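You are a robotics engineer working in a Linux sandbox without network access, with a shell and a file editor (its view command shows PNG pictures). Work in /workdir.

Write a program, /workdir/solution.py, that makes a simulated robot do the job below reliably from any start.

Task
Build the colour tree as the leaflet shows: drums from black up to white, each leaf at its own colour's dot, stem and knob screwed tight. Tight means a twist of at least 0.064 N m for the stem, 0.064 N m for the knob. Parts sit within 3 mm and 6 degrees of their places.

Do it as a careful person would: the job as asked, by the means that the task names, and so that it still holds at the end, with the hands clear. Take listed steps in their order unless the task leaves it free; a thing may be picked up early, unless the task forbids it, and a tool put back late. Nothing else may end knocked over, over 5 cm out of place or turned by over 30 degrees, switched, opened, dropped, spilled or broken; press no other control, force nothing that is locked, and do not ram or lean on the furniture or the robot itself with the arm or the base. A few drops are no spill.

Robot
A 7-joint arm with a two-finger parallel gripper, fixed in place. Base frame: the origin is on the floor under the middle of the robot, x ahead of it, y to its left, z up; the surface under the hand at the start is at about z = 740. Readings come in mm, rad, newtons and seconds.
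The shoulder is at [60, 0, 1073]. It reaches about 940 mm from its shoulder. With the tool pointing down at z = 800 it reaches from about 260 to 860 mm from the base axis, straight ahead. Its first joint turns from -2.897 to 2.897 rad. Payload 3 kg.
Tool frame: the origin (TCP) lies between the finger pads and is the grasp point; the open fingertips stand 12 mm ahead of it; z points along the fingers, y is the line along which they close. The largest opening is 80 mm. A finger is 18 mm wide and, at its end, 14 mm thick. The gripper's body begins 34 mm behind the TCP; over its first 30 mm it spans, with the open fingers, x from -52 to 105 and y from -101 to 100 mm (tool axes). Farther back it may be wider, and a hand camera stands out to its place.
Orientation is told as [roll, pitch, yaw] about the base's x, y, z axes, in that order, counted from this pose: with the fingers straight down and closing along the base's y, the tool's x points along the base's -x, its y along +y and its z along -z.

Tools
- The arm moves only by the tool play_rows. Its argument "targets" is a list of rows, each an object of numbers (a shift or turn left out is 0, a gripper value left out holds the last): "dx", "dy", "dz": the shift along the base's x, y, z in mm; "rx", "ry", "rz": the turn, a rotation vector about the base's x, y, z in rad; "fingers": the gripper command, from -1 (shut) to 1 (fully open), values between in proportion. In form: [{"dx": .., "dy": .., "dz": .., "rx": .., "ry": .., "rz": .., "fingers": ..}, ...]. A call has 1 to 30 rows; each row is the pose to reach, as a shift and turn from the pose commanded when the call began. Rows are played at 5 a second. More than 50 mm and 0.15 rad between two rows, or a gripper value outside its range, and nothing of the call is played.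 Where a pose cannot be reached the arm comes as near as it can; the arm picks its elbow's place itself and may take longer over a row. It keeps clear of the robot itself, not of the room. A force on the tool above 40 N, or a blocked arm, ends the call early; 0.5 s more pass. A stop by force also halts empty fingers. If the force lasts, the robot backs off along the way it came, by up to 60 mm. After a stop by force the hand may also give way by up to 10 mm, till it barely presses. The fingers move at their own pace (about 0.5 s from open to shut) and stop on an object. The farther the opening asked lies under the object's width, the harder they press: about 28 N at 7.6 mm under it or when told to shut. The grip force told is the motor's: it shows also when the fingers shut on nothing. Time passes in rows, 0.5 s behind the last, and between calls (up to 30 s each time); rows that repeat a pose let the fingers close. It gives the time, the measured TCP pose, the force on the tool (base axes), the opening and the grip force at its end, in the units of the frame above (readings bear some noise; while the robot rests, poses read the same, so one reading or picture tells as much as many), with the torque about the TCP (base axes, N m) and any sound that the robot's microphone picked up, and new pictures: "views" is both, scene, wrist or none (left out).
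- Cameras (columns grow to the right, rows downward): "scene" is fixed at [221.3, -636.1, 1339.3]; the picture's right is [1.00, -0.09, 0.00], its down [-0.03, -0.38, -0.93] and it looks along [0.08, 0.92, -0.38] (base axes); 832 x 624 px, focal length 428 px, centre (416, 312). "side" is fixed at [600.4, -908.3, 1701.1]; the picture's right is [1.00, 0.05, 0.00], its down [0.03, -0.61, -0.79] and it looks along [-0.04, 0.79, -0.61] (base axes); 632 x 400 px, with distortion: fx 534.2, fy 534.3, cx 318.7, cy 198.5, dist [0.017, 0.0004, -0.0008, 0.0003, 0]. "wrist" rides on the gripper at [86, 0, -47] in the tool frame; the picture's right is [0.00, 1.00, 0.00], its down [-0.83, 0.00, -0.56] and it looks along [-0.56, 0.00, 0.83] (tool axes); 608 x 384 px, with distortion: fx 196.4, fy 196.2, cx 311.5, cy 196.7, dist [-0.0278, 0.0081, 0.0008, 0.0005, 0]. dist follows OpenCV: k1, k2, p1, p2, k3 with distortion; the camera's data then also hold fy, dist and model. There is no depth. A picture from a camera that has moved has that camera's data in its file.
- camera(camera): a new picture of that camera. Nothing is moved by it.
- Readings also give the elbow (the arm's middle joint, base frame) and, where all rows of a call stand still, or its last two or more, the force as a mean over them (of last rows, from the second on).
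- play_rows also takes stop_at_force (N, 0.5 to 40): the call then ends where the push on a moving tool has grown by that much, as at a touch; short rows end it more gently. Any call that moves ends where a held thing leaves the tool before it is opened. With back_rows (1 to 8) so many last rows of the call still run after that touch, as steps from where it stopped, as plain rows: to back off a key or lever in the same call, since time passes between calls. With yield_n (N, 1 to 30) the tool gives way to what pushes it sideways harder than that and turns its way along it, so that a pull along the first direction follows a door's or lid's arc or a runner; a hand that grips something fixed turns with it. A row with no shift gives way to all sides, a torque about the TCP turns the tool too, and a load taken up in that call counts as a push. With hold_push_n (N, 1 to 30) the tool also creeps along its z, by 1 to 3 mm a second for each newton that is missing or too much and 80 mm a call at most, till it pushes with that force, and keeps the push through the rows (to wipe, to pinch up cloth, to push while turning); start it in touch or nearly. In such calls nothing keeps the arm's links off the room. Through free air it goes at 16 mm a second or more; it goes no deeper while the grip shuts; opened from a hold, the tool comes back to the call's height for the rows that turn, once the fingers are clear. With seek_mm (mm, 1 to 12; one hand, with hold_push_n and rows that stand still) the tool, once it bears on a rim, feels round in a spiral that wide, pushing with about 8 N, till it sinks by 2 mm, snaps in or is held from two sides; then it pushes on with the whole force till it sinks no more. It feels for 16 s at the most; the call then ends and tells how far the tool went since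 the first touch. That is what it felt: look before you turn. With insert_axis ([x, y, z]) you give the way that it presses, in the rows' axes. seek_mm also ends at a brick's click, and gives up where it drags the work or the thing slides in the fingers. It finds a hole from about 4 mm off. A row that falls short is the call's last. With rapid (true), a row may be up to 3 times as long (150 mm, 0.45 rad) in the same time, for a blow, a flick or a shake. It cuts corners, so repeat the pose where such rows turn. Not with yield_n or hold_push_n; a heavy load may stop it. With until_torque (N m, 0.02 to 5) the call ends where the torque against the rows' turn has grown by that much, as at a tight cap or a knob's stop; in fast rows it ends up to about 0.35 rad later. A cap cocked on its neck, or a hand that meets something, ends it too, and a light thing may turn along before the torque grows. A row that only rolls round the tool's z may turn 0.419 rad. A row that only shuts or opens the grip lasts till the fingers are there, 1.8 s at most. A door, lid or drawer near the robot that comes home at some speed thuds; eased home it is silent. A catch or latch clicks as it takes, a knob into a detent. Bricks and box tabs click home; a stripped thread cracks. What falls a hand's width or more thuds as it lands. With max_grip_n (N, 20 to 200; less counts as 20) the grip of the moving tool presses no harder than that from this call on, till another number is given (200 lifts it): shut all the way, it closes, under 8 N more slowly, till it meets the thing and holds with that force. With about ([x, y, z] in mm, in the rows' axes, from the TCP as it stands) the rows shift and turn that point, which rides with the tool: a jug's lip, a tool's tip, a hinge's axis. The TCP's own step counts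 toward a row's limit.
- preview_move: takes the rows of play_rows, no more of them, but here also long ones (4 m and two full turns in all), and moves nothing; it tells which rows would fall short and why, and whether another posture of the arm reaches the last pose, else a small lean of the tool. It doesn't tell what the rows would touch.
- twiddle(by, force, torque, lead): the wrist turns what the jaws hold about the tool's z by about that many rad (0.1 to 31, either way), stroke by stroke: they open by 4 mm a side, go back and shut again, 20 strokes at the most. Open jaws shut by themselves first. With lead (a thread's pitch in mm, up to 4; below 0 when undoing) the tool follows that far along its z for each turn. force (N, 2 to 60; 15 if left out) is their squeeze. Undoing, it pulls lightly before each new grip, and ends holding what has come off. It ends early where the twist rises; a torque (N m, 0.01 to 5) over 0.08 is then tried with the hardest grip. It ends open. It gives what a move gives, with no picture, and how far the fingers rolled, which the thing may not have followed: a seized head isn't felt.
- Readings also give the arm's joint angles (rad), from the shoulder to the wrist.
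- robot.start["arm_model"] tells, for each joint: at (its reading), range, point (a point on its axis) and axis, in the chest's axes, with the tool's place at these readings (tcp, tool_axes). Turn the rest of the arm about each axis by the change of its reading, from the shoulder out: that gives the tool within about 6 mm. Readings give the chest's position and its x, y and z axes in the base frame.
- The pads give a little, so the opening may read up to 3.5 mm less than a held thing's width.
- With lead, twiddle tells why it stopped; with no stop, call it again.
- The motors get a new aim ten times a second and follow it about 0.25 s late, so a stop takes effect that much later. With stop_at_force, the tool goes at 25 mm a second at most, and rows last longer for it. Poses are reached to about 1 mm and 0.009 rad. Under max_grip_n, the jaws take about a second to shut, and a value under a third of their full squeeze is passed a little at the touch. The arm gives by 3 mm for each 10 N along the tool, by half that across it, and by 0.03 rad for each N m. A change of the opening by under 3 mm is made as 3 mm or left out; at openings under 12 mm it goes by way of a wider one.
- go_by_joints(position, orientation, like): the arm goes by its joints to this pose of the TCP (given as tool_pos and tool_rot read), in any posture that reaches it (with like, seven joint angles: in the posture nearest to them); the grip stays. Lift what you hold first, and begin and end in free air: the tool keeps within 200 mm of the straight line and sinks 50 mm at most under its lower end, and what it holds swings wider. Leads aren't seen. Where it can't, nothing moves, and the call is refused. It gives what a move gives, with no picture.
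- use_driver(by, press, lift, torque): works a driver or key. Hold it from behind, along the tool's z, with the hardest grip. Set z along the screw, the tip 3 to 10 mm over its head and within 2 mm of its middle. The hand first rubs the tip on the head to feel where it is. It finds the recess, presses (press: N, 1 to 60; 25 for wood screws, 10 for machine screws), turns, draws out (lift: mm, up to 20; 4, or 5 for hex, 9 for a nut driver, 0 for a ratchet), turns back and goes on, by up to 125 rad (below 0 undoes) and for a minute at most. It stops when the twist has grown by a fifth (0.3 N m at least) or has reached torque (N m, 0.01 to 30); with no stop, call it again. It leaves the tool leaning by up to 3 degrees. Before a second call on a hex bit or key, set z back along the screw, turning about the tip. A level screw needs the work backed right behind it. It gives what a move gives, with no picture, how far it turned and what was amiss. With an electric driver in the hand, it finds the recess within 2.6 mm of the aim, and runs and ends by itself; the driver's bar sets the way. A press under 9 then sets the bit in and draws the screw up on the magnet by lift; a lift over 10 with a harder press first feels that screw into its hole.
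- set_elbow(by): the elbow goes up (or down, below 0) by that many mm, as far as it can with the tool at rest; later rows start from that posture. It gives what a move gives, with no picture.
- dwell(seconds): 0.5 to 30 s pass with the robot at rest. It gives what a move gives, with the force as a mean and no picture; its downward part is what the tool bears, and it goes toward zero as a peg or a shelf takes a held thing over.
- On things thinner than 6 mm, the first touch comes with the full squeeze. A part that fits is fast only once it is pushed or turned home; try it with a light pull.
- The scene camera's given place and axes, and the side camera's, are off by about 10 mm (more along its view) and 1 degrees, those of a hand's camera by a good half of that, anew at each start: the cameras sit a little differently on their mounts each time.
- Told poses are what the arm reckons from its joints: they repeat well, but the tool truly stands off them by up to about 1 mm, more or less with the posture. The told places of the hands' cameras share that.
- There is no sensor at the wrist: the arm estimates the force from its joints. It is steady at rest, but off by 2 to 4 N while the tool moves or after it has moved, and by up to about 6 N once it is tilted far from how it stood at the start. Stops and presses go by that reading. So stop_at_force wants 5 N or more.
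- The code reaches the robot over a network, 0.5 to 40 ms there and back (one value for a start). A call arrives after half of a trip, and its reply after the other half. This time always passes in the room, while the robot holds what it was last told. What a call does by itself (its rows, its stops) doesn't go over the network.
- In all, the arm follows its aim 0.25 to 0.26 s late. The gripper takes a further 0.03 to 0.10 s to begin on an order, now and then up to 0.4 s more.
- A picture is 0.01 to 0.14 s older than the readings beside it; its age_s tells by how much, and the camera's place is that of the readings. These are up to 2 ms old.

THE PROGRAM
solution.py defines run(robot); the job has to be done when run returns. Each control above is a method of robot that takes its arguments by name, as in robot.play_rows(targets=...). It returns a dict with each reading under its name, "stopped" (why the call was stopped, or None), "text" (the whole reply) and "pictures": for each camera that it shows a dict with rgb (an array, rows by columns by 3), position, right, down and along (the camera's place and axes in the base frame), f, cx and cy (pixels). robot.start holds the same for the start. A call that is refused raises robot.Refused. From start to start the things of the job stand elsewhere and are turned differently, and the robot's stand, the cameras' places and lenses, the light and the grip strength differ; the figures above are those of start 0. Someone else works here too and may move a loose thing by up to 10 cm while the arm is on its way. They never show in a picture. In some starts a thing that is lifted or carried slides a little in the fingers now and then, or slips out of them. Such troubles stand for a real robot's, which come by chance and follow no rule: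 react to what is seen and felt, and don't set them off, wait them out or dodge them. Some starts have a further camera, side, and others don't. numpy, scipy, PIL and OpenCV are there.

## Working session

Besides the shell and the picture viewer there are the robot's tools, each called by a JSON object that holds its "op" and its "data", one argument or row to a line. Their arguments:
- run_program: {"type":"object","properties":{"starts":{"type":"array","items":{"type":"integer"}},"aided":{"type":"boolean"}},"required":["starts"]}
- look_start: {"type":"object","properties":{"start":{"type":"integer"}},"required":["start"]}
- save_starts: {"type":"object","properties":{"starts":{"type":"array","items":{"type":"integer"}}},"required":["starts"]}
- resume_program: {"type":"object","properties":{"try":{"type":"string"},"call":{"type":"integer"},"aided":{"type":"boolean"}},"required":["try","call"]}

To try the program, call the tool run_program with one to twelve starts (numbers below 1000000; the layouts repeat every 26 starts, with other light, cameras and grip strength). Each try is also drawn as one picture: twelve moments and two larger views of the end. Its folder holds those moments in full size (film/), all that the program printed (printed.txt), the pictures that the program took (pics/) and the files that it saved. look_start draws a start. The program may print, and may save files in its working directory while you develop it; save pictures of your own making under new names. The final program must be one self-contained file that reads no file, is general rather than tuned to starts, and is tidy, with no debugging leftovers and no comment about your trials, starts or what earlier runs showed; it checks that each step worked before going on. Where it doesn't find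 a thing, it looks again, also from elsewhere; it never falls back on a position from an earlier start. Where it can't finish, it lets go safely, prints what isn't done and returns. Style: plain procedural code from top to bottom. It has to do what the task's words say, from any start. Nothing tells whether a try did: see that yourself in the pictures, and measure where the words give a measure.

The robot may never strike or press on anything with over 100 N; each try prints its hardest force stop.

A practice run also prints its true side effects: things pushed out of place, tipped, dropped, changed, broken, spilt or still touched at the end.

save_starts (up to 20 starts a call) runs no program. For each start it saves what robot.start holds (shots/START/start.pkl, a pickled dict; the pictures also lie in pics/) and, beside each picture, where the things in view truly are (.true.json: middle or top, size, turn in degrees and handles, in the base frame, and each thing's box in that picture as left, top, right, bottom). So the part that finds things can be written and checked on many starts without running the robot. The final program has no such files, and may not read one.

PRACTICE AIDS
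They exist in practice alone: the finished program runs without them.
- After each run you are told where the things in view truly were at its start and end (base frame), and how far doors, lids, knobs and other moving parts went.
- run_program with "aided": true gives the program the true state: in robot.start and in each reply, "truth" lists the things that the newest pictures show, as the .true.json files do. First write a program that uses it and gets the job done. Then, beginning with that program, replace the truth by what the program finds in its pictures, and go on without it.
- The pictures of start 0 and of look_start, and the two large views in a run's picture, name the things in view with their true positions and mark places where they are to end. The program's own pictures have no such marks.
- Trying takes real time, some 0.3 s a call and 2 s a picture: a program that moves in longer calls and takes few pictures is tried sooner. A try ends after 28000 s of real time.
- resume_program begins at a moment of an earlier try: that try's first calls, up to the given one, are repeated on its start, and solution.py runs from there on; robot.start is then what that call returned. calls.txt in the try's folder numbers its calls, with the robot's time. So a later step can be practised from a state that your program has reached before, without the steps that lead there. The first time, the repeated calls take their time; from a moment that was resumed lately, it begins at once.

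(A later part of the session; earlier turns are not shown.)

```bash
cd /workdir; cat src/00_head.py src/10_geo.py src/15_move.py
```

```text
"""Builds the colour tree: stem, five drums, ten leaves, crown disc and knob.

Everything is found with the wrist camera, which is first calibrated on the dots of the base.
Lengths are in mm and angles in rad. A hand attitude is (yaw, pitch, roll): at zero pitch and
roll the fingers point down, and the camera looks from behind them along the yaw.
"""
from itertools import product
from types import SimpleNamespace

import cv2
import numpy as np
from scipy.ndimage import distance_transform_edt, gaussian_filter1d, map_coordinates
from scipy.optimize import least_squares, linear_sum_assignment
from scipy.spatial import cKDTree
from scipy.spatial.transform import Rotation

TABLE = 740.0
BASE_TOP, BASE_RADIUS = TABLE + 24, 104.0
DOT_Z, DOT_RING, DOT_RADIUS = BASE_TOP + 0.4, 98.0, 5.25
DOTS = {  # counter-clockwise round the base, with their usual look
    'green': (25, 81, 37), 'teal': (21, 100, 101), 'light blue': (32, 113, 165),
    'dark blue': (30, 48, 107), 'purple': (85, 48, 109), 'pink': (175, 56, 100),
    'red': (144, 18, 6), 'orange': (162, 67, 6), 'yellow': (154, 123, 11), 'lime': (91, 111, 16)}
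DOT_ANGLES = np.arange(10) * np.pi / 5
LEAVES = {  # in the leaflet's order, with the cells of each row from the top down
    'light blue': (3, 5, 4, 3, 2), 'teal': (3, 4, 4, 3, 2), 'green': (3, 4, 5, 3, 2),
    'dark blue': (3, 3, 4, 5, 4), 'lime': (4, 5, 3, 2, 1), 'purple': (3, 4, 4, 5, 3),
    'yellow': (5, 4, 3, 2, 1), 'pink': (4, 5, 4, 3, 2), 'red': (3, 4, 5, 4, 2),
    'orange': (3, 5, 4, 2, 1)}

CELL, ROW, FOOT_LENGTH, LEAF_HEIGHT, LEAF_HALF = 17.0, 24.0, 68.0, 133.0, 2.0
RACK_FLOOR, RACK_TOP, RACK_PITCH = TABLE + 6, TABLE + 26, 38.0
SLOT_FLOOR, SLOT_START = BASE_TOP - 14, 22.5
DRUMS = ('black drum', 'dark grey drum', 'mid grey drum', 'pale grey drum', 'white drum')
DRUM_HEIGHT = 24.0
STACK_TOP, STEM_SHOULDER, STEM_TIP = BASE_TOP + 120, BASE_TOP + 134, BASE_TOP + 145.8
STEM_HALF, HOLDER_FLOOR = 79.0, 8.0
PINCH = np.array([3.0, 0.0, 8.0])
STEM_OUTLINE = np.array(  # along the stem and across it, then a step outward across and along
    [(along, side * 5.5, side * 1.6, 0) for along in range(-63, 64, 9) for side in (-1, 1)]
    + [(end * along, side * across, side * out, end * (1.6 - out)) for end in (-1, 1) for side in (-1, 1)
       for along, across, out in ((67, 4.5, 0), (71, 3.2, 1.6), (76, 3.2, 1.6), (79, 1, 0))])
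KINDS = {'stem': 'holder', **dict.fromkeys(DRUMS, 'drum'), 'crown': 'crown', 'knob': 'knob'}
SHAPES = {  # outlines of the round parts as (radius, height); the stem stands in a holder
    'drum': ((19.8, 0), (19.8, 24)), 'knob': ((13.9, 0), (15.1, 13.5), (13.4, 19), (7, 23)),
    'holder': ((25.5, 0), (25.5, 20)), 'crown': ((35.8, 0), (35.8, 3.5))}
CIRCLES = {'drum': ((19.8, 24), (6.2, 24)), 'crown': ((14, 14), (6.3, 14)), 'knob': (), 'holder': ()}  # edges on top
BULKS = {'drum': (19.8, 24), 'crown': (35.8, 3.5), 'knob': (14.5, 21)}  # radius, length
TINTS = {'drum': (0.25, 0.63), 'crown': (-0.1, -0.4), 'knob': (0.25, 0.63)}  # log green and blue to red, against the table
GRIPS = {'holder': (137, 11), 'drum': (15, 38), 'crown': (17, 27), 'knob': (16, 28)}  # height, width
LEAF_GRIP, GRIP_OUT = 118.0, 37.0  # from a leaf's foot, and from its straight edge
FACE_GRIP = np.diag([1.0, -1.0, -1.0])  # the tool's axes in a leaf's frame
LOOSE_GRIP = 6.5  # an opening that keeps a leaf upright without holding it
OVERHANG, SIDE_LIFT = 38.0, 170.0
TWIST, THREAD_TURNS = 0.1, {'stem': 4, 'knob': 6}  # N m; turns from the first thread to tight
SWEEP = ((0, 3, 0), (-1.5, 3, 0.05), (-3, 3, 0.1), (-3, 2, 0.15), (-3, 0.5, 0.15), (-3, -0.5, 0.15),
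         (-2, -1, 0.15), (-1, -1.2, 0.15), (0, -1.2, 0.15), (1, -1.5, 0.15), (2, -1.7, 0.15), (2, -1.7, 0.15),
         (1, -2, 0.12), (1, -2, 0.09), (1, -2, 0.06), (1, -2, 0.03), (1, -2, 0), (0, -2.5, 0), (0, -2.5, 0))

SHOULDER = np.array([60.0, 0.0, 1073.0])
CAMERA_IN_TOOL = np.array([85.8, 0.0, -46.8])
CAMERA_AXIS = np.array([-0.562, 0.0, 0.827])
FINGER = [(x, out, z, 5) for x in (-4, 4) for out in (5, 9) for z in (7, 0)] + [(0, -4, 5, 4), (0, 10, -10, 10), (0, 13, -22, 13)]
HAND = [(0, y, z, 28) for y in range(-76, 77, 19) for z in (-59, -90)] + [  # balls (x, y, z, radius)
    (88, 0, -52, 22), (55, 0, -72, 14), (-34, 0, -56, 18), (0, 0, -135, 52), (0, 0, -200, 70)]
UP = np.array([0.0, 0.0, 1.0])
CLEAR, HIGH = TABLE + 215, TABLE + 335  # heights that clear the tree, and also the leaflet
SPARE = 20.0

job = SimpleNamespace()


class Stuck(Exception):
    """A step can't be finished."""


# ---------------------------------------------------------------- geometry and pictures

def wrap(angle):
    return (angle + np.pi) % (2 * np.pi) - np.pi


def heading(angle):
    """Level unit vector(s) at that angle."""
    return np.stack([np.cos(angle), np.sin(angle), np.zeros_like(angle)], -1)


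def at_height(p, z):
    return np.array([p[0], p[1], z], float)


def azimuth(p):
    return np.arctan2(p[1] - SHOULDER[1], p[0] - SHOULDER[0])


def apart(p, q):
    return np.hypot(p[0] - q[0], p[1] - q[1])


def dot(a, b):
    return np.sum(a * b, -1)


def turned(rotvec):
    return Rotation.from_rotvec(rotvec).as_matrix()


def turn_between(axes, other):
    return Rotation.from_matrix(other @ axes.T).as_rotvec()


def tool_axes(attitude):
    return Rotation.from_euler('xyz', np.asarray(attitude, float)[..., ::-1]).as_matrix() @ np.diag([-1.0, 1.0, -1.0])


def attitude_of(axes):
    return Rotation.from_matrix(axes @ np.diag([-1.0, 1.0, -1.0])).as_euler('xyz')[..., ::-1]


def placed(pose, points):
    """Points given in the frame of a pose (origin, axes), as they lie in the room."""
    return pose[0] + np.asarray(points, float) @ pose[1].T


def view_of(reply):
    """The wrist picture of a reply, with the camera's data and the tool's pose."""
    c = reply['pictures']['wrist']
    tcp, tool = np.array(reply['tool_pos'], float), tool_axes(np.array(reply['tool_rot'])[::-1])
    return SimpleNamespace(
        rgb=np.asarray(c['rgb'], np.float32), place=tcp + tool @ CAMERA_IN_TOOL,
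        axes=np.array([c['right'], c['down'], c['along']], float),
        focal=np.array([c['f'], c.get('fy', c['f'])]), centre=np.array([c['cx'], c['cy']]),
        dist=np.array(c.get('dist', np.zeros(5)), float), tcp=tcp, tool=tool, opening=reply['opening'])


def camera_pose(view, mount=None):
    """The camera's place and axes, corrected for how it truly sits on its mount."""
    mount = job.mount if mount is None else mount
    return view.place + mount[:3] @ view.axes + mount[6] * UP, turned(mount[3:6]).T @ view.axes


def project(view, points, mount=None):
    """Pixels of points; what lies behind or far beside the camera lands outside the picture."""
    place, axes = camera_pose(view, mount)
    q = (np.asarray(points, float) - place) @ axes.T
    depth = np.maximum(q[..., 2], 1e-3)
    x, y = np.clip(q[..., 0] / depth, -3, 3), np.clip(q[..., 1] / depth, -3, 3)
    k1, k2, p1, p2, k3 = view.dist
    r = x * x + y * y
    g = 1 + r * (k1 + r * (k2 + r * k3))
    return view.centre + view.focal * np.stack([x * g + 2 * p1 * x * y + p2 * (r + 2 * x * x),
                                                y * g + p1 * (r + 2 * y * y) + 2 * p2 * x * y], -1)


def in_sight(view, points):
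    """Which points lie in the picture and are not behind the robot's own hand."""
    uv = project(view, points)
    rows, columns = view.rgb.shape[:2]
    framed = (uv[..., 0] > 2) & (uv[..., 0] < columns - 3) & (uv[..., 1] > 2) & (uv[..., 1] < rows - 45)
    eye = (camera_pose(view)[0] - view.tcp) @ view.tool
    ray = (np.asarray(points, float) - view.tcp) @ view.tool - eye
    for x in (-12.0, 0.0, 12.0):
        t = (x - eye[0]) / np.minimum(ray[..., 0], -1e-6)
        side = np.abs(eye[1] + t * ray[..., 1]) - view.opening / 2
        z = eye[2] + t * ray[..., 2]
        framed &= ~((t < 1) & (z < 15) & (side > -3) & (side < 19 + np.clip(8 - z, 0, 40)))
    return framed


def pixel_rays(view):
    """All pixels of a view, and about the ways in which they look."""
    pixels = np.stack(np.meshgrid(*map(np.arange, view.rgb.shape[1::-1])), -1)
    rays = np.concatenate([(pixels - view.centre) / view.focal, np.ones_like(pixels[..., :1])], -1)
    return pixels, rays @ camera_pose(view)[1]


def sample(image, uv):
    """Picture values at an array of pixels."""
    flat = np.asarray(uv, np.float32).reshape(-1, 2)
    padded = np.concatenate([flat, np.zeros((-len(flat) % 512, 2), np.float32)]).reshape(-1, 512, 2)
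    values = cv2.remap(image, padded[..., 0], padded[..., 1], cv2.INTER_LINEAR, borderMode=cv2.BORDER_REPLICATE)
    return values.reshape(-1, *image.shape[2:])[:len(flat)].reshape(np.shape(uv)[:-1] + image.shape[2:])


def colours_at(view, points):
    return sample(view.rgb, project(view, points))


def level_grid(middle, half, step):
    """A square of points on the level plane through middle; columns run along x, rows along y."""
    ticks = np.arange(-half, half + step / 2, step)
    x, y = np.meshgrid(ticks, ticks)
    return np.asarray(middle, float) + np.stack([x, y, np.zeros_like(x)], -1)


def blurred(image, sigma):
    return cv2.GaussianBlur(np.asarray(image, np.float32), (0, 0), sigma)


def shifted(image, dx, dy):
    """The image as read dx columns and dy rows further on."""
    return cv2.warpAffine(image, np.array([[1.0, 0, -dx], [0, 1.0, -dy]]), image.shape[1::-1])


def evolve(cost, trials, spread, generations):
    """The row of least cost, bred from the best of the trials by ever smaller chance steps."""
    chance = np.random.default_rng(0)
    for generation in range(generations):
        best = trials[np.argsort(cost(trials))[:30]]
        steps = chance.normal(size=(300, len(spread))) * spread * 0.86 ** generation
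        trials = np.concatenate([best, np.repeat(best, 10, 0) + steps])
    return best[0]


def tint(rgb):
    """Colour without its brightness."""
    rgb = np.asarray(rgb, np.float32) + 6
    return rgb / np.linalg.norm(rgb, axis=-1, keepdims=True)


# ---------------------------------------------------------------- moving

def note(reply, aim=None):
    """Keeps the newest readings, and the pose last commanded: aim, or else the one read."""
    job.reply, job.opening = reply, reply['opening']
    job.tcp = np.array(reply['tool_pos'], float)
    job.tool = tool_axes(np.array(reply['tool_rot'])[::-1])
    job.attitude = attitude_of(job.tool)
    around = azimuth(job.tcp) - reply['joint angles'][6]
    job.attitude[0] = around + wrap(job.attitude[0] - around)
    job.aim = aim or (job.tcp, job.tool)
    return reply['stopped']


def within_wrist_range(attitude, p):
    """The same attitude, its yaw counted so that the wrist can take it at p."""
    middle = azimuth(p) + np.pi / 4
    return np.array([middle + wrap(attitude[0] - middle), attitude[1], attitude[2]])


def spare_reach(p, attitude):
    """How many mm the arm has left before it is stretched out, at that pose or at each of many."""
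    along = tool_axes(attitude)[..., 2]
    to_wrist = np.asarray(p) - 207 * along - SHOULDER
    lengthwise = np.sum(to_wrist * along, -1)
    crosswise = np.linalg.norm(to_wrist - lengthwise[..., None] * along, axis=-1)
    return 717 - np.hypot(lengthwise, crosswise - 88)


def wrist_angles(p, tools):
    """About how far the last three joints are turned at each of many poses, with the elbow up."""
    along = tools[:, :, 2]
    wrist = flange = p - 207 * along - SHOULDER
    for _ in range(3):
        outward, length = heading(np.arctan2(wrist[:, 1], wrist[:, 0])), np.linalg.norm(wrist, axis=1)
        at_wrist = np.arccos(np.clip((length ** 2 + 47620) / (786 * length), -1, 1))
        slope = (np.arccos(-wrist[:, 2] / length) - at_wrist - 0.21)[:, None]
        forearm, level = np.sin(slope) * outward - np.cos(slope) * UP, np.cross(UP, outward)
        inward, aside = dot(np.cross(forearm, along), level), dot(along, level)
        way = np.where((inward < 0) & (np.abs(aside) < 0.3), -1, 1)
        hinge = way[:, None] * np.cross(forearm, along) + 0.05 * level
        wrist = flange + 88 * np.cross(hinge, along) / np.linalg.norm(hinge, axis=1, keepdims=True)
    roll = np.arctan2(dot(hinge, tools[:, :, 0]), dot(hinge, tools[:, :, 1]))
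    return (np.arctan2(way * aside, way * inward + 0.05), way * np.arccos(dot(forearm, along)),
            wrap(roll + np.pi / 4) - np.pi / 4)


def spare_room(p, tools):
    """How far the arm is from its limits at each of many poses; 1 rad of the wrist counts as 100 mm."""
    _, bend, roll = wrist_angles(p, tools)
    return np.min([spare_reach(p, attitude_of(tools)) - SPARE, 100 * (bend + 0.55),
                   100 * (2.8 - np.abs(roll + np.pi / 4))], 0)


def drawn_in(p, attitude):
    """The place p, drawn toward the robot as far as the arm's reach asks."""
    while spare_reach(p, attitude) < 12 and apart(p, SHOULDER) > 300:
        p = p - 2 * heading(azimuth(p))
    return p


def finger_command(opening):
    return float(np.clip(opening / 40 - 1, -1, 1))


def in_steps(poses):
    """The poses, with more put in wherever a step is too long for one row."""
    steps = [job.aim]
    for p, axes in poses:
        last, last_axes = steps[-1]
        shift, turn = p - last, turn_between(last_axes, axes)
        count = 1 + int(max(np.linalg.norm(shift) / 47, np.linalg.norm(turn) / 0.133))
        steps += [(last + t * shift, turned(t * turn) @ last_axes) for t in np.arange(1, count + 1) / count]
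    return steps[1:]


def play(poses, opening=None, picture=False, **options):
    """Plays a list of (position, tool axes); tells why it was stopped, if it was."""
    poses = in_steps(poses)
    for first in range(0, len(poses), 30):
        part, rows = poses[first:first + 30], []
        for p, axes in part:
            values = np.r_[p - job.aim[0], turn_between(job.aim[1], axes)]
            rows.append(dict(zip(('dx', 'dy', 'dz', 'rx', 'ry', 'rz'), map(float, values))))
            if opening is not None:
                rows[-1]['fingers'] = finger_command(opening)
        if picture and first + 30 >= len(poses):
            options['views'] = 'wrist'
        stopped = note(job.robot.play_rows(targets=rows, **options))
        trace('play', job.tcp, job.attitude, 'err', job.tcp - p, 'F', job.reply['ft_force'], job.opening, (stopped or '')[:60], 't', job.reply['time_s'], 'q3', job.reply['joint angles'][2])
        error, twist = job.tcp - p, turn_between(axes, job.tool)
        if stopped or np.linalg.norm(error) > 5 or np.linalg.norm(twist) > 0.04:
            return stopped or 'short'
        trust = 0.0 if 'stop_at_force' in options else 0.4
        job.aim = (p + trust * error, turned(trust * twist) @ axes)
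    return None


def path(p, attitude, step, swing, far):
    """Poses in even steps from the tool's pose to another; shorter ones with the arm stretched."""
    shift, turn = np.asarray(p, float) - job.tcp, np.asarray(attitude, float) - job.attitude
    count = max(1, np.ceil(np.linalg.norm(shift) / step), np.ceil(np.linalg.norm(turn) / swing))
    poses, t = [], 0.0
    while t < 1 - 1e-6:
        spare = spare_reach(job.tcp + shift * t, job.attitude + turn * t)
        t = min(1.0, t + np.clip(spare / 60, min(1.0, 8 / step), 1) / count)
        place, way = job.tcp + shift * t, job.attitude + turn * t
        poses.append((drawn_in(place, way) if far else place, tool_axes(way)))
    return poses


def move(p, attitude=None, step=45.0, swing=0.13, rest=0, far=False, **options):
    """Goes straight to a pose and rests there for so many rows; tells why it was stopped, if it was.

    With far, the hand may turn the long way round, and its way bends toward the robot where it is out of reach.
    """
    attitude = job.attitude if attitude is None else np.asarray(attitude, float)
    if not far:
        attitude = job.attitude + wrap(attitude - job.attitude)
    for _ in range(4):
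        poses = path(p, attitude, step, swing, far)
        stopped = play(poses + poses[-1:] * rest, **options)
        if stopped != 'short':
            break
        trace('short', [l for l in job.reply['text'].split('\n') if 'reach' in l or 'joint a' in l])
        step, swing = step / 2, swing / 2
    return stopped


def go(pose, **options):
    return move(pose[0], attitude_of(pose[1]), **options)


def take_posture(p, attitude):
    """Goes by the joints to a pose, in the posture that has the elbow over the hand."""
    joints, tool = job.reply['joint angles'], tool_axes(attitude)
    like = [azimuth(p - 207 * tool[:, 2]), joints[1], 0.0, joints[3], *np.ravel(wrist_angles(p[None], tool[None]))]
    try:
        note(job.robot.go_by_joints(position=p.tolist(), orientation=list(wrap(np.array(attitude[::-1]))), like=like))
    except job.robot.Refused:
        note(job.robot.set_elbow(by=100))
    trace('elbow', np.array(job.reply['joint angles']), job.tcp, job.attitude, job.reply['time_s'])


def raise_elbow():
    """Brings an elbow that has wandered sideways back over the hand."""
    joints = job.reply['joint angles']
    needless = -3.6 < wrist_angles(job.tcp[None], job.tool[None])[2][0] < 2.03
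    if abs(joints[2]) > (0.3 if needless else 2.5):
        if abs(joints[1] * joints[2]) > 0.2:
            move(job.tcp + 50 * abs(joints[1] * joints[2]) * UP)
        take_posture(job.tcp, job.attitude)


def travel(p, attitude, clear=HIGH, **options):
    """Goes to a pose by way of the height clear, where nothing stands in the way."""
    attitude = within_wrist_range(attitude, p)
    for _ in range(2):
        stopped = job.tcp[2] < clear - 5 and move(at_height(job.tcp, clear), far=True)
        stopped = stopped or move(at_height(p, max(p[2], clear)), attitude, far=True)
        if stopped != 'short':
            break
        toward = azimuth(job.tcp)
        take_posture(at_height(SHOULDER + 500 * heading(toward), HIGH + 60), (toward, 0.0, 0.0))
    raise_elbow()
    return stopped or move(p, attitude, rest=2, **options)


def set_fingers(opening):
    note(job.robot.play_rows(targets=[{'fingers': finger_command(opening)}] * 2), job.aim)
    return job.opening


def snapshot():
    """A picture from where the hand is now."""
    if 'wrist' not in (job.reply.get('pictures') or {}):
        note(job.robot.play_rows(targets=[{}], views='wrist'), job.aim)
    view = view_of(job.reply)
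    keep(view)
    return view


def look_from(p, attitude, **options):
    travel(p, attitude, picture=True, **options)
    return snapshot()


def look_at(target, distance, attitude, **options):
    """A picture from that distance, with the target a little before the picture's middle."""
    axes = tool_axes(np.asarray(attitude, float))
    aim = turned([0, 0.2, 0]) @ CAMERA_AXIS
    return look_from(drawn_in(target - axes @ (CAMERA_IN_TOOL + aim * distance), attitude), attitude, **options)


def look_round(angle, radius, pitch=0.2):
    """A picture from high up, looking outward from the robot at that azimuth."""
    p = at_height(SHOULDER + radius * heading(angle), HIGH)
    return look_from(p, (angle, pitch, 0), opening=80)


def look_all_round(middle):
    """Five pictures of a place, from high up and from all sides."""
    attitudes = [(azimuth(middle) + turn, 0, 0) for turn in (3.1, 1.9, 0.7, -0.5, -1.7)]
    return [look_from(drawn_in(at_height(middle - 90 * heading(attitude[0]), HIGH), attitude), attitude, opening=80)
            for attitude in attitudes]
```

```bash
cd /workdir; grep -n "trace\|keep(\|brief(\|dump_state\|job.now" src/*.py | cut -c1-220; cat src/90_main.py; which pyflakes flake8 pylint; python3 -c "import pyflakes" 
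```

```text
src/15_move.py:90:        trace('play', job.tcp, job.attitude, 'err', job.tcp - p, 'F', job.reply['ft_force'], job.opening, (stopped or '')[:60], 't', job.reply['time_s'], 'q3', job.reply['joint angles'][2])
src/15_move.py:125:        trace('short', [l for l in job.reply['text'].split('\n') if 'reach' in l or 'joint a' in l])
src/15_move.py:142:    trace('elbow', np.array(job.reply['joint angles']), job.tcp, job.attitude, job.reply['time_s'])
src/15_move.py:179:    keep(view)
src/20_base.py:95:    trace('calibration', fit.x, spread, [len(n) for _, n, _ in sightings])
src/20_base.py:110:    trace('base', fit.x, fit.x - job.base, len(numbers), agreeing.sum(), np.abs(fit.fun).mean())
src/40_round.py:124:            trace('candidate', kind, score, foot, light)
src/50_leaves.py:105:        trace('leaf', name, np.array(scores))
src/60_room.py:85:    trace('attitude', options[best], gaps[best], spare[best])
src/60_room.py:101:    trace('stock', job.parts, job.slots)
src/70_rounds.py:11:    trace('sight', name, foot, foot - job.parts[name], score)
src/70_rounds.py:42:        trace('held', name, job.held, job.opening)
src/70_rounds.py:83:    trace('in hand', name, (seen - view.tcp) @ view.tool, job.held, score)
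src/70_rounds.py:111:            trace('slid', name, foot_in_hand()[2] - rim)
src/70_rounds.py:127:            trace('felt', name, x, z, job.reply['ft_force'], bool(job.reply['stopped']))
src/70_rounds.py:144:        brief('twiddle')
src/70_rounds.py:195:    trace('placed', name, excess)
src/75_strays.py:32:    trace('tinted', np.sort(volume[peaks])[::-1][:5])
src/75_strays.py:68:    trace('fits', -cost(fits))
src/75_strays.py:79:        trace('loose', name, pose[0], 'tilt', np.degrees(np.arccos(pose[1][2])), clearness)
src/75_strays.py:98:    trace('gripped', job.tcp - grip, job.opening)
src/77_stem.py:56:    trace('rod', rough, best, explained(best[None]), stem_clearness(views, best[None]))
src/77_stem.py:72:    trace('stem grip', gap, grip, attitude, up)
src/77_stem.py:80:    trace('held', job.held, job.pitch, job.opening, job.tcp - grip)
src/77_stem.py:100:    trace('pinch', pinch, pivot, foot_in_hand())
src/77_stem.py:104:    trace('righted', job.held)
src/80_planting.py:17:        trace('leaf', name, leaf, leaf - before, sides, colour_name(view, name, pose, LEAVES))
src/80_planting.py:102:    trace('plan', handle, plan, cost(plan[None]))
src/80_planting.py:181:    trace('slid', name, -corner_depth())
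src/80_planting.py:193:    trace('probe', name, corner_depth(), job.reply['ft_force'])
src/80_planting.py:198:    trace('seat', name, corner_depth(), job.reply['ft_force'], job.attitude[1:])
src/80_planting.py:211:        trace('placed', name, lean @ heading(place[2] + np.pi / 2), sides, colour_name(view, name, pose, LEAVES))
src/85_fallen.py:86:    trace('fit', -rim_cost(fits), -area_cost(fits))
src/85_fallen.py:147:    trace('grip', best[0], best[1] and (best[1][0], attitude_of(pose[1] @ best[1][1]), best[1][2:]))
src/85_fallen.py:179:    trace('reached', job.tcp - p, job.reply['ft_force'])
src/85_fallen.py:183:        trace('gripped', job.opening, width)
src/85_fallen.py:184:        trace('way out', way_out(name, pose))
src/85_fallen.py:244:    trace('lay', merit, over_edge, p, attitude_of(tool))
src/85_fallen.py:271:    trace('flat', placed(pose, [8.5 * max(LEAVES[name] + (4,)) - 68, 0, 66.5]), fit, score)
src/85_fallen.py:302:        trace('side', job.tcp - p, job.opening, job.reply['joint angles'])
src/85_fallen.py:329:        trace('loose', name, placed(pose, [8.5 * max(LEAVES[name] + (4,)) - 68, 0, 66.5]), 'tilt', np.degrees(np.arccos(pose[1][2, 2])), 'yaw', np.degrees(standing(pose)[2]), clearness)
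src/90_main.py:21:    trace('=====', name, job.reply['time_s']); job.now = name; dump_state('state_%s.pkl' % name)
src/90_main.py:32:    trace('=====', 'check', job.reply['time_s']); job.now = 'check'; dump_state('state_check.pkl')
src/90_main.py:75:        import traceback; trace(traceback.format_exc())
# ---------------------------------------------------------------- the job

def put_back():
    """Sets a part that is still held down on the table, or the stem in its holder."""
    if job.reply['grip_force'] < 5 or job.opening < 1:
        return
    if job.part in LEAVES:
        lay_leaf_down(job.part)
    elif job.part == 'stem':
        p = job.parts['stem'] + HOLDER_FLOOR * UP - job.tool @ job.held
        travel(p + 30 * UP, job.attitude)
        move(p - 2 * UP, step=3, stop_at_force=6)
        let_go(job.opening + 12)
    else:
        set_down(job.part, job.pitch, job.held[2])


def install(name):
    fit = fit_leaf_in_base if name in LEAVES else {'stem': fit_stem, 'knob': fit_knob}.get(name, fit_on_stem)
    job.part = name
    trace('=====', name, job.reply['time_s']); job.now = name; dump_state('state_%s.pkl' % name)
    for _ in range(3):
        if fit(name):
            job.done.append(name)
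            return
        put_back()
    raise Stuck(f"the {name}{' leaf' * (name in LEAVES)} could not be fitted")


def missing_leaves():
    """Goes round the tree; a leaf that is missing from it no longer counts as done."""
    trace('=====', 'check', job.reply['time_s']); job.now = 'check'; dump_state('state_check.pkl')
    missing = [name for name in DOTS if not stands_upright(name)]
    job.done = [name for name in job.done if name not in missing]
    return missing


def plant_leaves():
    """Fits the leaves, and those again that have come out in the meantime."""
    for _ in range(3):
        for name in LEAVES:
            if name not in job.done:
                install(name)
        if not missing_leaves():
            return
    raise Stuck('the leaves do not stay in')


def withdraw():
    """Puts down whatever is still held, and takes the hand clear of the table."""
    try:
        put_back()
    except Exception as trouble:
        print(f'Could not put the part back: {trouble}.')
        move(at_height(job.tcp, TABLE + 15), step=4, stop_at_force=6)
        let_go(min(80, job.opening + 12))
    move(at_height(job.tcp, max(HIGH, job.tcp[2])), far=True)


def run(robot):
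    job.robot, job.mount, job.part = robot, np.zeros(7), None
    job.parts, job.lights, job.slots, job.home, job.done = {}, {}, {}, {}, []
    note(robot.start)
    try:
        take_stock(find_base())
        job.first_views = job.views
        for name in ('stem', *DRUMS):
            install(name)
        plant_leaves()
        install('crown')
        install('knob')
        missing_leaves()
    except Exception as trouble:
        print(f'Stopped: {trouble}.')
        import traceback; trace(traceback.format_exc())
    withdraw()
    left = [name for name in ('stem', *DRUMS, *LEAVES, 'crown', 'knob') if name not in job.done]
    print('Not done: ' + ', '.join(left) if left else 'The colour tree is built.')

which: no pyflakes in (/usr/local/sbin:/usr/local/bin:/usr/sbin:/usr/bin:/sbin:/bin)
which: no flake8 in (/usr/local/sbin:/usr/local/bin:/usr/sbin:/usr/bin:/sbin:/bin)
which: no pylint in (/usr/local/sbin:/usr/local/bin:/usr/sbin:/usr/bin:/sbin:/bin)
Traceback (most recent call last):
  File "<string>", line 1, in <module>
    import pyflakes
ModuleNotFoundError: No module named 'pyflakes'
```

```bash
cd /workdir; awk 'length>120 {print FILENAME":"FNR": "length}' src/*.py | wc -l; awk 'length>120 && !/trace\(/ {print FILENAME":"FNR": "$0}' src/*.py
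```

```text
14
src/00_head.py:49: TINTS = {'drum': (0.25, 0.63), 'crown': (-0.1, -0.4), 'knob': (0.25, 0.63)}  # log green and blue to red, against the table
src/00_head.py:63: FINGER = [(x, out, z, 5) for x in (-4, 4) for out in (5, 9) for z in (7, 0)] + [(0, -4, 5, 4), (0, 10, -10, 10), (0, 13, -22, 13)]
src/60_room.py:32:             points += [disc(foot + height * UP, radius) for radius, height in SHAPES[KINDS[name]] + CIRCLES[KINDS[name]]]
src/60_room.py:41:             points += [placed(known_pose(name), [(x, y, top) for x in np.arange(right, left - 1, -CELL / 4) for y in (-2, 2)])
src/85_fallen.py:6:     return sum((x >= left) & (x < right) & (z >= bottom) & (z < top) for left, bottom, right, top in leaf_boxes(name)) > 0
src/85_fallen.py:73:             inside, outside = (sample(image, project(view, trials[:, None, :3] + (edge + out * ways) @ np.swapaxes(axes, 1, 2)))
src/85_fallen.py:85:     fits = np.array([evolve(rim_cost, np.tile(fit, (30, 1)), 0.2 * spread, 18) for fit in fits[np.argsort(area_cost(fits))[:2]]])
src/85_fallen.py:92:     """A grip on both ends of a row. At no slant the fingers point at the leaf's face; they reach through it and depth more."""
src/85_fallen.py:105:     rim = {(x, 0, z) for left, bottom, right, top in boxes for x in np.arange(left, right + 1, CELL) for z in (bottom, top)}
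src/85_fallen.py:107:               for axes in (turned([0, angle, 0]) * [way, way, 1] for angle in np.arange(16) * np.pi / 8 for way in (-1, 1))]
src/85_fallen.py:264:         return map_coordinates(strength, [np.broadcast_to(np.arange(len(ways)), columns.shape), columns], order=1).mean(1)
src/85_fallen.py:267:     fit = evolve(lambda trials: -sharpness(trials), np.random.default_rng(1).normal(size=(3000, 3)) * spread, 0.2 * spread, 18)
```

```bash
cd /workdir; cat src/20_base.py src/30_survey.py src/40_round.py
```

```text
# ---------------------------------------------------------------- the base and the camera's mount

def dot_places(base):
    """Middles of the ten dots of a base at (x, y, angle of the first dot)."""
    return at_height(base, DOT_Z) + DOT_RING * heading(base[2] + DOT_ANGLES)


def search_base(view, middle, half, last=None):
    """The best match for a ring of ten dots with a dark slot leading to each: (score, base).

    The dots' colours tell how it is turned; in doubt, it has turned little from the angle last.
    """
    step = 2.0
    grid = level_grid(at_height(middle, DOT_Z), half, step)
    seen = cv2.erode(in_sight(view, grid).astype(np.uint8), np.ones((5, 5)))
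    image = np.log(colours_at(view, grid) + 12)
    dots = np.minimum(np.linalg.norm(blurred(image, 1.2) - blurred(image, 3.5), axis=2), 0.25) * seen
    grey = image.mean(2)
    slots = np.clip(blurred(grey, 3) - blurred(grey, 0.7), -0.15, 0.15) * seen
    slots = blurred(slots, 0.7)
    best = (-np.inf, None)
    for angle in np.arange(18) * np.pi / 90:
        score = np.zeros_like(dots)
        for way in angle + DOT_ANGLES:
            on, off = heading(way)[:2] / step, heading(way + np.pi / 10)[:2] / step
            score += shifted(dots, *on * DOT_RING) - shifted(dots, *off * 85)
            for radius in (45, 62, 79):
                score += 0.5 * (shifted(slots, *on * radius) - shifted(slots, *off * radius))
        peak = np.unravel_index(score.argmax(), score.shape)
        if score[peak] > best[0]:
            best = (score[peak], np.array([*grid[peak][:2], angle]))
    score, base = best
    found, usual = tint(colours_at(view, dot_places(base))), tint(list(DOTS.values()))
    match = np.array([np.maximum(np.sum(np.roll(found, -k, 0) * usual, 1), 0.9).sum() for k in range(10)])
    if last is not None:
        match += 0.12 * (np.abs(wrap(base[2] + DOT_ANGLES - last)) < np.pi / 10)
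    base[2] += DOT_ANGLES[np.argmax(match)]
    return score * (max(match) > 9.45), base


def search_base_uncalibrated(view, middle, half, depths):
    """The same for a camera that may sit any of those depths further forward; job.mount keeps the best."""
    found = []
    for depth in depths:
        job.mount = depth * np.eye(7)[2]
        found.append((*search_base(view, middle, half), job.mount))
    score, base, job.mount = max(found, key=lambda option: option[0])
    return score, base


def locate_dot(view, guess):
    """The middle of the dot near guess, or None if no whole dot is seen there."""
    step = 0.4
    offsets = level_grid(np.zeros(3), 9.2, step)
    radius = np.linalg.norm(offsets, axis=2)
    middle = np.array(guess, float)
    for turn in range(6):
        if not in_sight(view, middle + offsets[::23, ::23] * 0.7).all():
            return None
        image = colours_at(view, middle + offsets)
        inner = np.median(image[radius < 3], 0)
        outer = np.median(image[(radius > 6.5) & (radius < 8)], 0)
        contrast = np.linalg.norm(inner - outer) + 1e-3
        weight = np.clip((0.65 - np.linalg.norm(image - inner, axis=2) / contrast) / 0.3, 0, 1)
        weight = weight * (radius < (9 if turn < 2 else 6.8)) + 1e-9
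        middle = middle + np.tensordot(weight, offsets) / weight.sum()
    size = np.sqrt(weight.sum() / np.pi) * step
    return middle if contrast > 18 and abs(size - DOT_RADIUS) < 0.8 else None


def dots_in(view, base):
    """Numbers and places of the dots that a view shows near where they are expected."""
    found = [(k, locate_dot(view, p)) for k, p in enumerate(dot_places(base))]
    found = [(k, p) for k, p in found if p is not None]
    return np.array([k for k, _ in found], int), np.array([p for _, p in found]).reshape(-1, 3)


def calibrate(views, base):
    """Finds how the camera sits on its mount, and the base, from the dots in several views."""
    sightings = []
    for view in views:
        score, rough = search_base_uncalibrated(view, base, 135, range(-24, 25, 8))
        if score > 1.2:
            numbers, places = dots_in(view, rough)
            sightings.append((view, numbers, project(view, places)))
    if sum(len(numbers) >= 5 for _, numbers, _ in sightings) < 4:
        return None

    def misfit(x):
        errors = [(project(view, dot_places(x[:3])[numbers], x[3:]) - uv).ravel() for view, numbers, uv in sightings]
        return np.concatenate(errors + [x[3:] * [0.02, 0.02, 0.02, 10, 10, 10, 0.4]])

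    fit = least_squares(misfit, np.r_[base, np.zeros(7)], loss='soft_l1', f_scale=0.3, x_scale='jac')
    spread = np.median(np.abs(fit.fun))
    trace('calibration', fit.x, spread, [len(n) for _, n, _ in sightings])
    if spread > 0.4:
        return None
    job.mount = fit.x[3:]
    return fit.x[:3]


def update_base(view):
    """Corrects the base's pose from the dots in a view; tells whether enough of them agreed."""
    numbers, places = dots_in(view, job.base)
    if len(numbers) < 3:
        return False
    fit = least_squares(lambda base: (dot_places(base)[numbers] - places)[:, :2].ravel(), job.base,
                        loss='cauchy', f_scale=0.25, x_scale=[1, 1, 0.01])
    agreeing = np.linalg.norm(fit.fun.reshape(-1, 2), axis=1) < 0.9
    trace('base', fit.x, fit.x - job.base, len(numbers), agreeing.sum(), np.abs(fit.fun).mean())
    if agreeing.sum() < 3:
        return False
    job.base = fit.x
    return True


# ---------------------------------------------------------------- getting to know the table

def learn_colours(views):
    """Takes the table's colour from round the base, and each leaf's hue from its dot."""
    ring = at_height(job.base, TABLE) + 135 * heading(np.arange(90) * np.pi / 45)
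    job.table_colour = np.median(np.concatenate([colours_at(v, ring)[in_sight(v, ring)] for v in views]), 0)
    dots = np.median([colours_at(view, dot_places(job.base)) for view in views], 0)
    job.hues = dict(zip(DOTS, hue_and_saturation(dots)[0]))
    job.hues['green'] -= 0.25  # being dark, this leaf takes on the most of the table's warm light


def find_base():
    """Looks round till the base is seen, then calibrates the camera on it."""
    here = azimuth(job.tcp)
    for angle in (0.45, here, -0.2, 1.1, -0.85, 1.7, -1.5):
        view = look_round(angle, 500)
        score, base = search_base_uncalibrated(view, SHOULDER + 560 * heading(angle), 480, (-16, 0, 16))
        if score < 2:
            continue
        middle, toward = at_height(base, DOT_Z), azimuth(base)
        views = [look_at(middle, distance, (toward + yaw, pitch, 0), clear=TABLE + 220)
                 for distance, yaw, pitch in ((290, -1.5, 0.35), (280, -0.5, -0.05), (270, 0.4, 0.3),
                                              (380, 1.3, 0.15), (260, 2.6, 0.45))]
        base = calibrate(views + [view], base)
        if base is not None:
            job.base = base
            learn_colours(views)
            return views + [view]
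    raise Stuck('the base was not found')


def survey():
    """Pictures of the whole table from an inner and an outer arc."""
    toward = azimuth(job.base)
    stations = ((0, 440), (0.5, 440), (0.95, 520), (0.62, 690), (0.3, 690), (-0.3, 690), (-0.62, 690),
                (-0.9, 560), (-0.5, 440))
    return [look_round(toward + turn, radius, 0.12) for turn, radius in stations]


# ---------------------------------------------------------------- round parts

def outline(view, foot, rings, ways):
    """Points of the outline of an upright round part, for level directions ways."""
    eye = camera_pose(view)[0]
    radius, height = np.array(rings, float).T
    scale = 1 / np.maximum(eye[2] - foot[2] - height, 1)
    ring = ((((foot - eye) @ ways.T)[:, None] + radius) * scale).argmax(1)
    return foot + ways * radius[ring, None] + UP * height[ring, None]


def edge_strength(view, points, ways, ticks):
    """How sharply the colour changes at each tick along a line through each point, from 0 to 1."""
    lines = colours_at(view, points[:, None] + ticks[:, None] * ways[:, None])
    pixel = np.linalg.norm(points.mean(0) - view.place) / view.focal[0] / (ticks[1] - ticks[0])
    slope = np.linalg.norm(gaussian_filter1d(lines, 0.5 * pixel, axis=1, order=1), axis=2) * pixel
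    return slope / (slope + 0.3 * job.table_colour.mean())


def best_shift(strength, ticks, ways, reach):
    """The level shift that lays an outline on the strongest edges, and their mean strength."""
    shift, rows = np.zeros(3), np.arange(len(ways))
    for half, step in ((reach, 0.8), (0.8, 0.1)):
        shifts = level_grid(shift, half, step).reshape(-1, 3)
        columns = (shifts @ ways.T - ticks[0]) / (ticks[1] - ticks[0])
        score = map_coordinates(strength, [np.broadcast_to(rows, columns.shape), columns], order=1).mean(1)
        shift = shifts[score.argmax()]
    return shift, score.max()


def fit_round(views, foot, kind, reach):
    """Where a round part of that kind stands near foot, and how well its outline stands out."""
    ring = heading(np.arange(40) * np.pi / 20)
    ticks = np.arange(-1.5 * reach - 6, 1.5 * reach + 6, 0.25)
    circles = [foot + radius * ring + height * UP for radius, height in CIRCLES[kind] if radius > reach]
    strength, ways, rim = [], [], []
    for view in views:
        for k, points in enumerate([outline(view, foot, SHAPES[kind], ring)] + circles):
            seen = in_sight(view, points)
            if seen.sum() >= 16:
                strength.append(edge_strength(view, points[seen], ring[seen], ticks))
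                ways.append(ring[seen])
                rim += [k == 0] * seen.sum()
    if not any(rim):
        return foot, 0.0
    strength, ways = np.concatenate(strength), np.concatenate(ways)
    shift = best_shift(strength, ticks, ways, reach)[0]
    rows, columns = np.arange(len(ways)), (ways @ shift - ticks[0]) / 0.25
    on, outside = (map_coordinates(strength, [rows, columns + out], order=1) for out in (0, 20))
    return foot + shift, max((on - outside)[rim].mean(), (on - outside).mean())


def unlike_table(view):
    """For each pixel, from 0 to 1, how little it looks like the bare table."""
    ratio = np.log((blurred(view.rgb, 0.7) + 4) / (job.table_colour + 4))
    light = ratio.mean(2)
    hue = np.linalg.norm(ratio - light[..., None], axis=2)
    return np.clip(np.maximum(hue / 0.3, (-light - 0.5) / 0.6), 0, 1).astype(np.float32)


def covered(views, grid):
    """How surely something lies on the table at each point, going by the steepest views of it."""
    total, weights = 1e-6, 1e-6
    for view in views:
        ray = view.place - grid
        steepness = (ray[..., 2] / np.linalg.norm(ray, axis=-1)) ** 8 * in_sight(view, grid)
        unlike = sample(unlike_table(view), project(view, grid))
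        weight = steepness * (1.15 - unlike)
        total, weights = total + weight * unlike, weights + weight
    return (total / weights).astype(np.float32)


def blobs(views, middle, half):
    """Places where something small stands on the table."""
    grid = level_grid(at_height(middle, TABLE + 14), half, 2.0)
    taken = covered(views, grid)
    stands_out = np.zeros_like(taken)
    for radius in (11, 17, 30):
        around = [shifted(1 - taken, *way[:2] * (radius + 14) / 2) for way in heading(np.arange(16) * np.pi / 8)]
        clear = np.sort(around, 0)[3:9].mean(0)
        stands_out = np.maximum(stands_out, blurred(taken, radius / 4) + clear - 1)
    stands_out = blurred(stands_out, 2)
    peaks = (stands_out == cv2.dilate(stands_out, np.ones((15, 15)))) & (stands_out > 0.15)
    order = np.argsort(-stands_out[peaks])[:30]
    return [(at_height(p, TABLE), strength) for p, strength in zip(grid[peaks][order], stands_out[peaks][order])]


def shade(views, foot, inner, outer, height):
    """The colour of a level ring of a part, as a share of the table's colour beside it."""
    ways = heading(np.arange(24) * np.pi / 12)
    ring = np.concatenate([foot + UP * height + ways * radius for radius in (inner, outer)])
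    beside = np.concatenate([foot + ways * radius for radius in (52, 66)])
    shares = []
    for view in views:
        steep = (view.place[2] - foot[2]) > 0.9 * apart(view.place, foot)
        if steep and in_sight(view, ring).all():
            around = colours_at(view, beside)
            bare = np.argsort(np.linalg.norm(tint(around) - tint(job.table_colour), axis=1))[:24]
            shares.append(np.median(colours_at(view, ring), 0) / (np.percentile(around[bare], 65, axis=0) + 1))
    return np.median(shares, 0) if shares else np.zeros(3)


def colour_fits(kind, share):
    """Whether that shade suits the kind: the crown is of brass, the others are grey or black."""
    blueness = share[2] / (share[0] + 1e-3)
    return {'crown': 0 < blueness < 1.05, 'knob': blueness > 1.2 and share[1] < 0.6,
            'drum': blueness > 1.25, 'holder': blueness > 1.25 and share[1] > 0.6}[kind]


def find_round_parts(views, names):
    """Where the named round parts stand."""
    candidates = []
    for spot, strength in blobs(views, job.base, 700):
        near = [view for view in views if apart(view.place, spot) < 480]
        for kind, rings in SHAPES.items():
            foot, score = fit_round(near, fit_round(near, spot, kind, 10.0)[0], kind, 2.0)
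            radius, height = max(rings)
            share = shade(near, foot, 0.55 * radius, 0.8 * radius, height)
            if score > 0.1 and colour_fits(kind, share) and apart(foot, job.base) > BASE_RADIUS + radius - 3:
                candidates.append((score * (0.5 + strength), kind, foot, share[1]))
    found, taken = {kind: [] for kind in SHAPES}, []
    for score, kind, foot, light in sorted(candidates, key=lambda candidate: -candidate[0]):
        if score > 0.085 and all(apart(foot, other) > 28 for other in taken):
            trace('candidate', kind, score, foot, light)
            found[kind].append((light, foot))
            taken.append(foot)
    return {name: foot for kind in SHAPES
            for name, foot in named(found[kind], [name for name in names if KINDS[name] == kind])}


def named(found, names):
    """Pairs names with places: at first by their order from dark to light, later by the shade and place they had."""
    if not job.lights.keys() >= set(names):
        if len(found) < len(names):
            return []
        lights, feet = zip(*sorted(found[:len(names)], key=lambda part: part[0]))
        job.lights.update(zip(names, lights))
        return zip(names, feet)
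    costs = np.zeros((len(names), len(found)))
    for (row, name), (column, (light, foot)) in product(enumerate(names), enumerate(found)):
        unlike = abs(np.log(light / job.lights[name])) if name in DRUMS else 0.0
        costs[row, column] = 0.02 * column + (apart(job.parts[name], foot) > 8) * (0.5 + 2 * unlike)
    return [(names[row], found[column][1]) for row, column in zip(*linear_sum_assignment(np.minimum(costs, 1.2)))
            if costs[row, column] < 1.2]


def find_leaflet(views):
    """Points on the leaflet, which is the large thing behind the base and slants back from its foot."""
    middle = at_height(job.base, TABLE)
    grid = level_grid(middle, 500, 4.0)
    others = cKDTree([job.base[:2], *(grip_point(slot)[:2] for slot in job.slots.values())])
    solid = (blurred(covered(views, grid), 2) > 0.7) & ((grid - middle) @ heading(azimuth(middle)) > 0)
    solid &= (others.query(grid[..., :2])[0] > 55) & (np.linalg.norm(grid - middle, axis=2) > 125)
    solid = solid.astype(np.uint8)
    for operation, size in ((cv2.MORPH_CLOSE, 5), (cv2.MORPH_OPEN, 7), (cv2.MORPH_CLOSE, 15)):
        solid = cv2.morphologyEx(solid, operation, cv2.getStructuringElement(cv2.MORPH_ELLIPSE, (size, size)))
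    _, labels, sizes, _ = cv2.connectedComponentsWithStats(solid)
    solid *= sizes[labels, cv2.CC_STAT_AREA] > 2000
    height = 3 * 4 * cv2.distanceTransform(solid, cv2.DIST_L2, 5)[::2, ::2]
    return (grid[::2, ::2] + height[..., None] * UP)[(height > 0) & (height < 290)]


def fit_stem_end(view, end):
    """Where the lower end of the held stem is, near end, from the half of its outline that shows."""
    back = np.arctan2(view.tool[1, 0], view.tool[0, 0])
    rim, sides = np.radians(np.arange(-90, 91, 15)), np.radians([-90, 90] * 4)
    ways = heading(back + np.r_[rim, sides, rim[4:9]])
    rings = [(5.5, 12)] * len(rim) + [(5.5, 17 + 5 * (k // 2)) for k in range(8)] + [(3, 0)] * 5
    radius, height = np.array(rings).T
    ticks = np.arange(-22, 22, 0.25)
    strength = edge_strength(view, end + ways * radius[:, None] + UP * height[:, None], ways, ticks)
    shift, score = best_shift(strength, ticks, ways, 10.0)
    return end + shift, score
```

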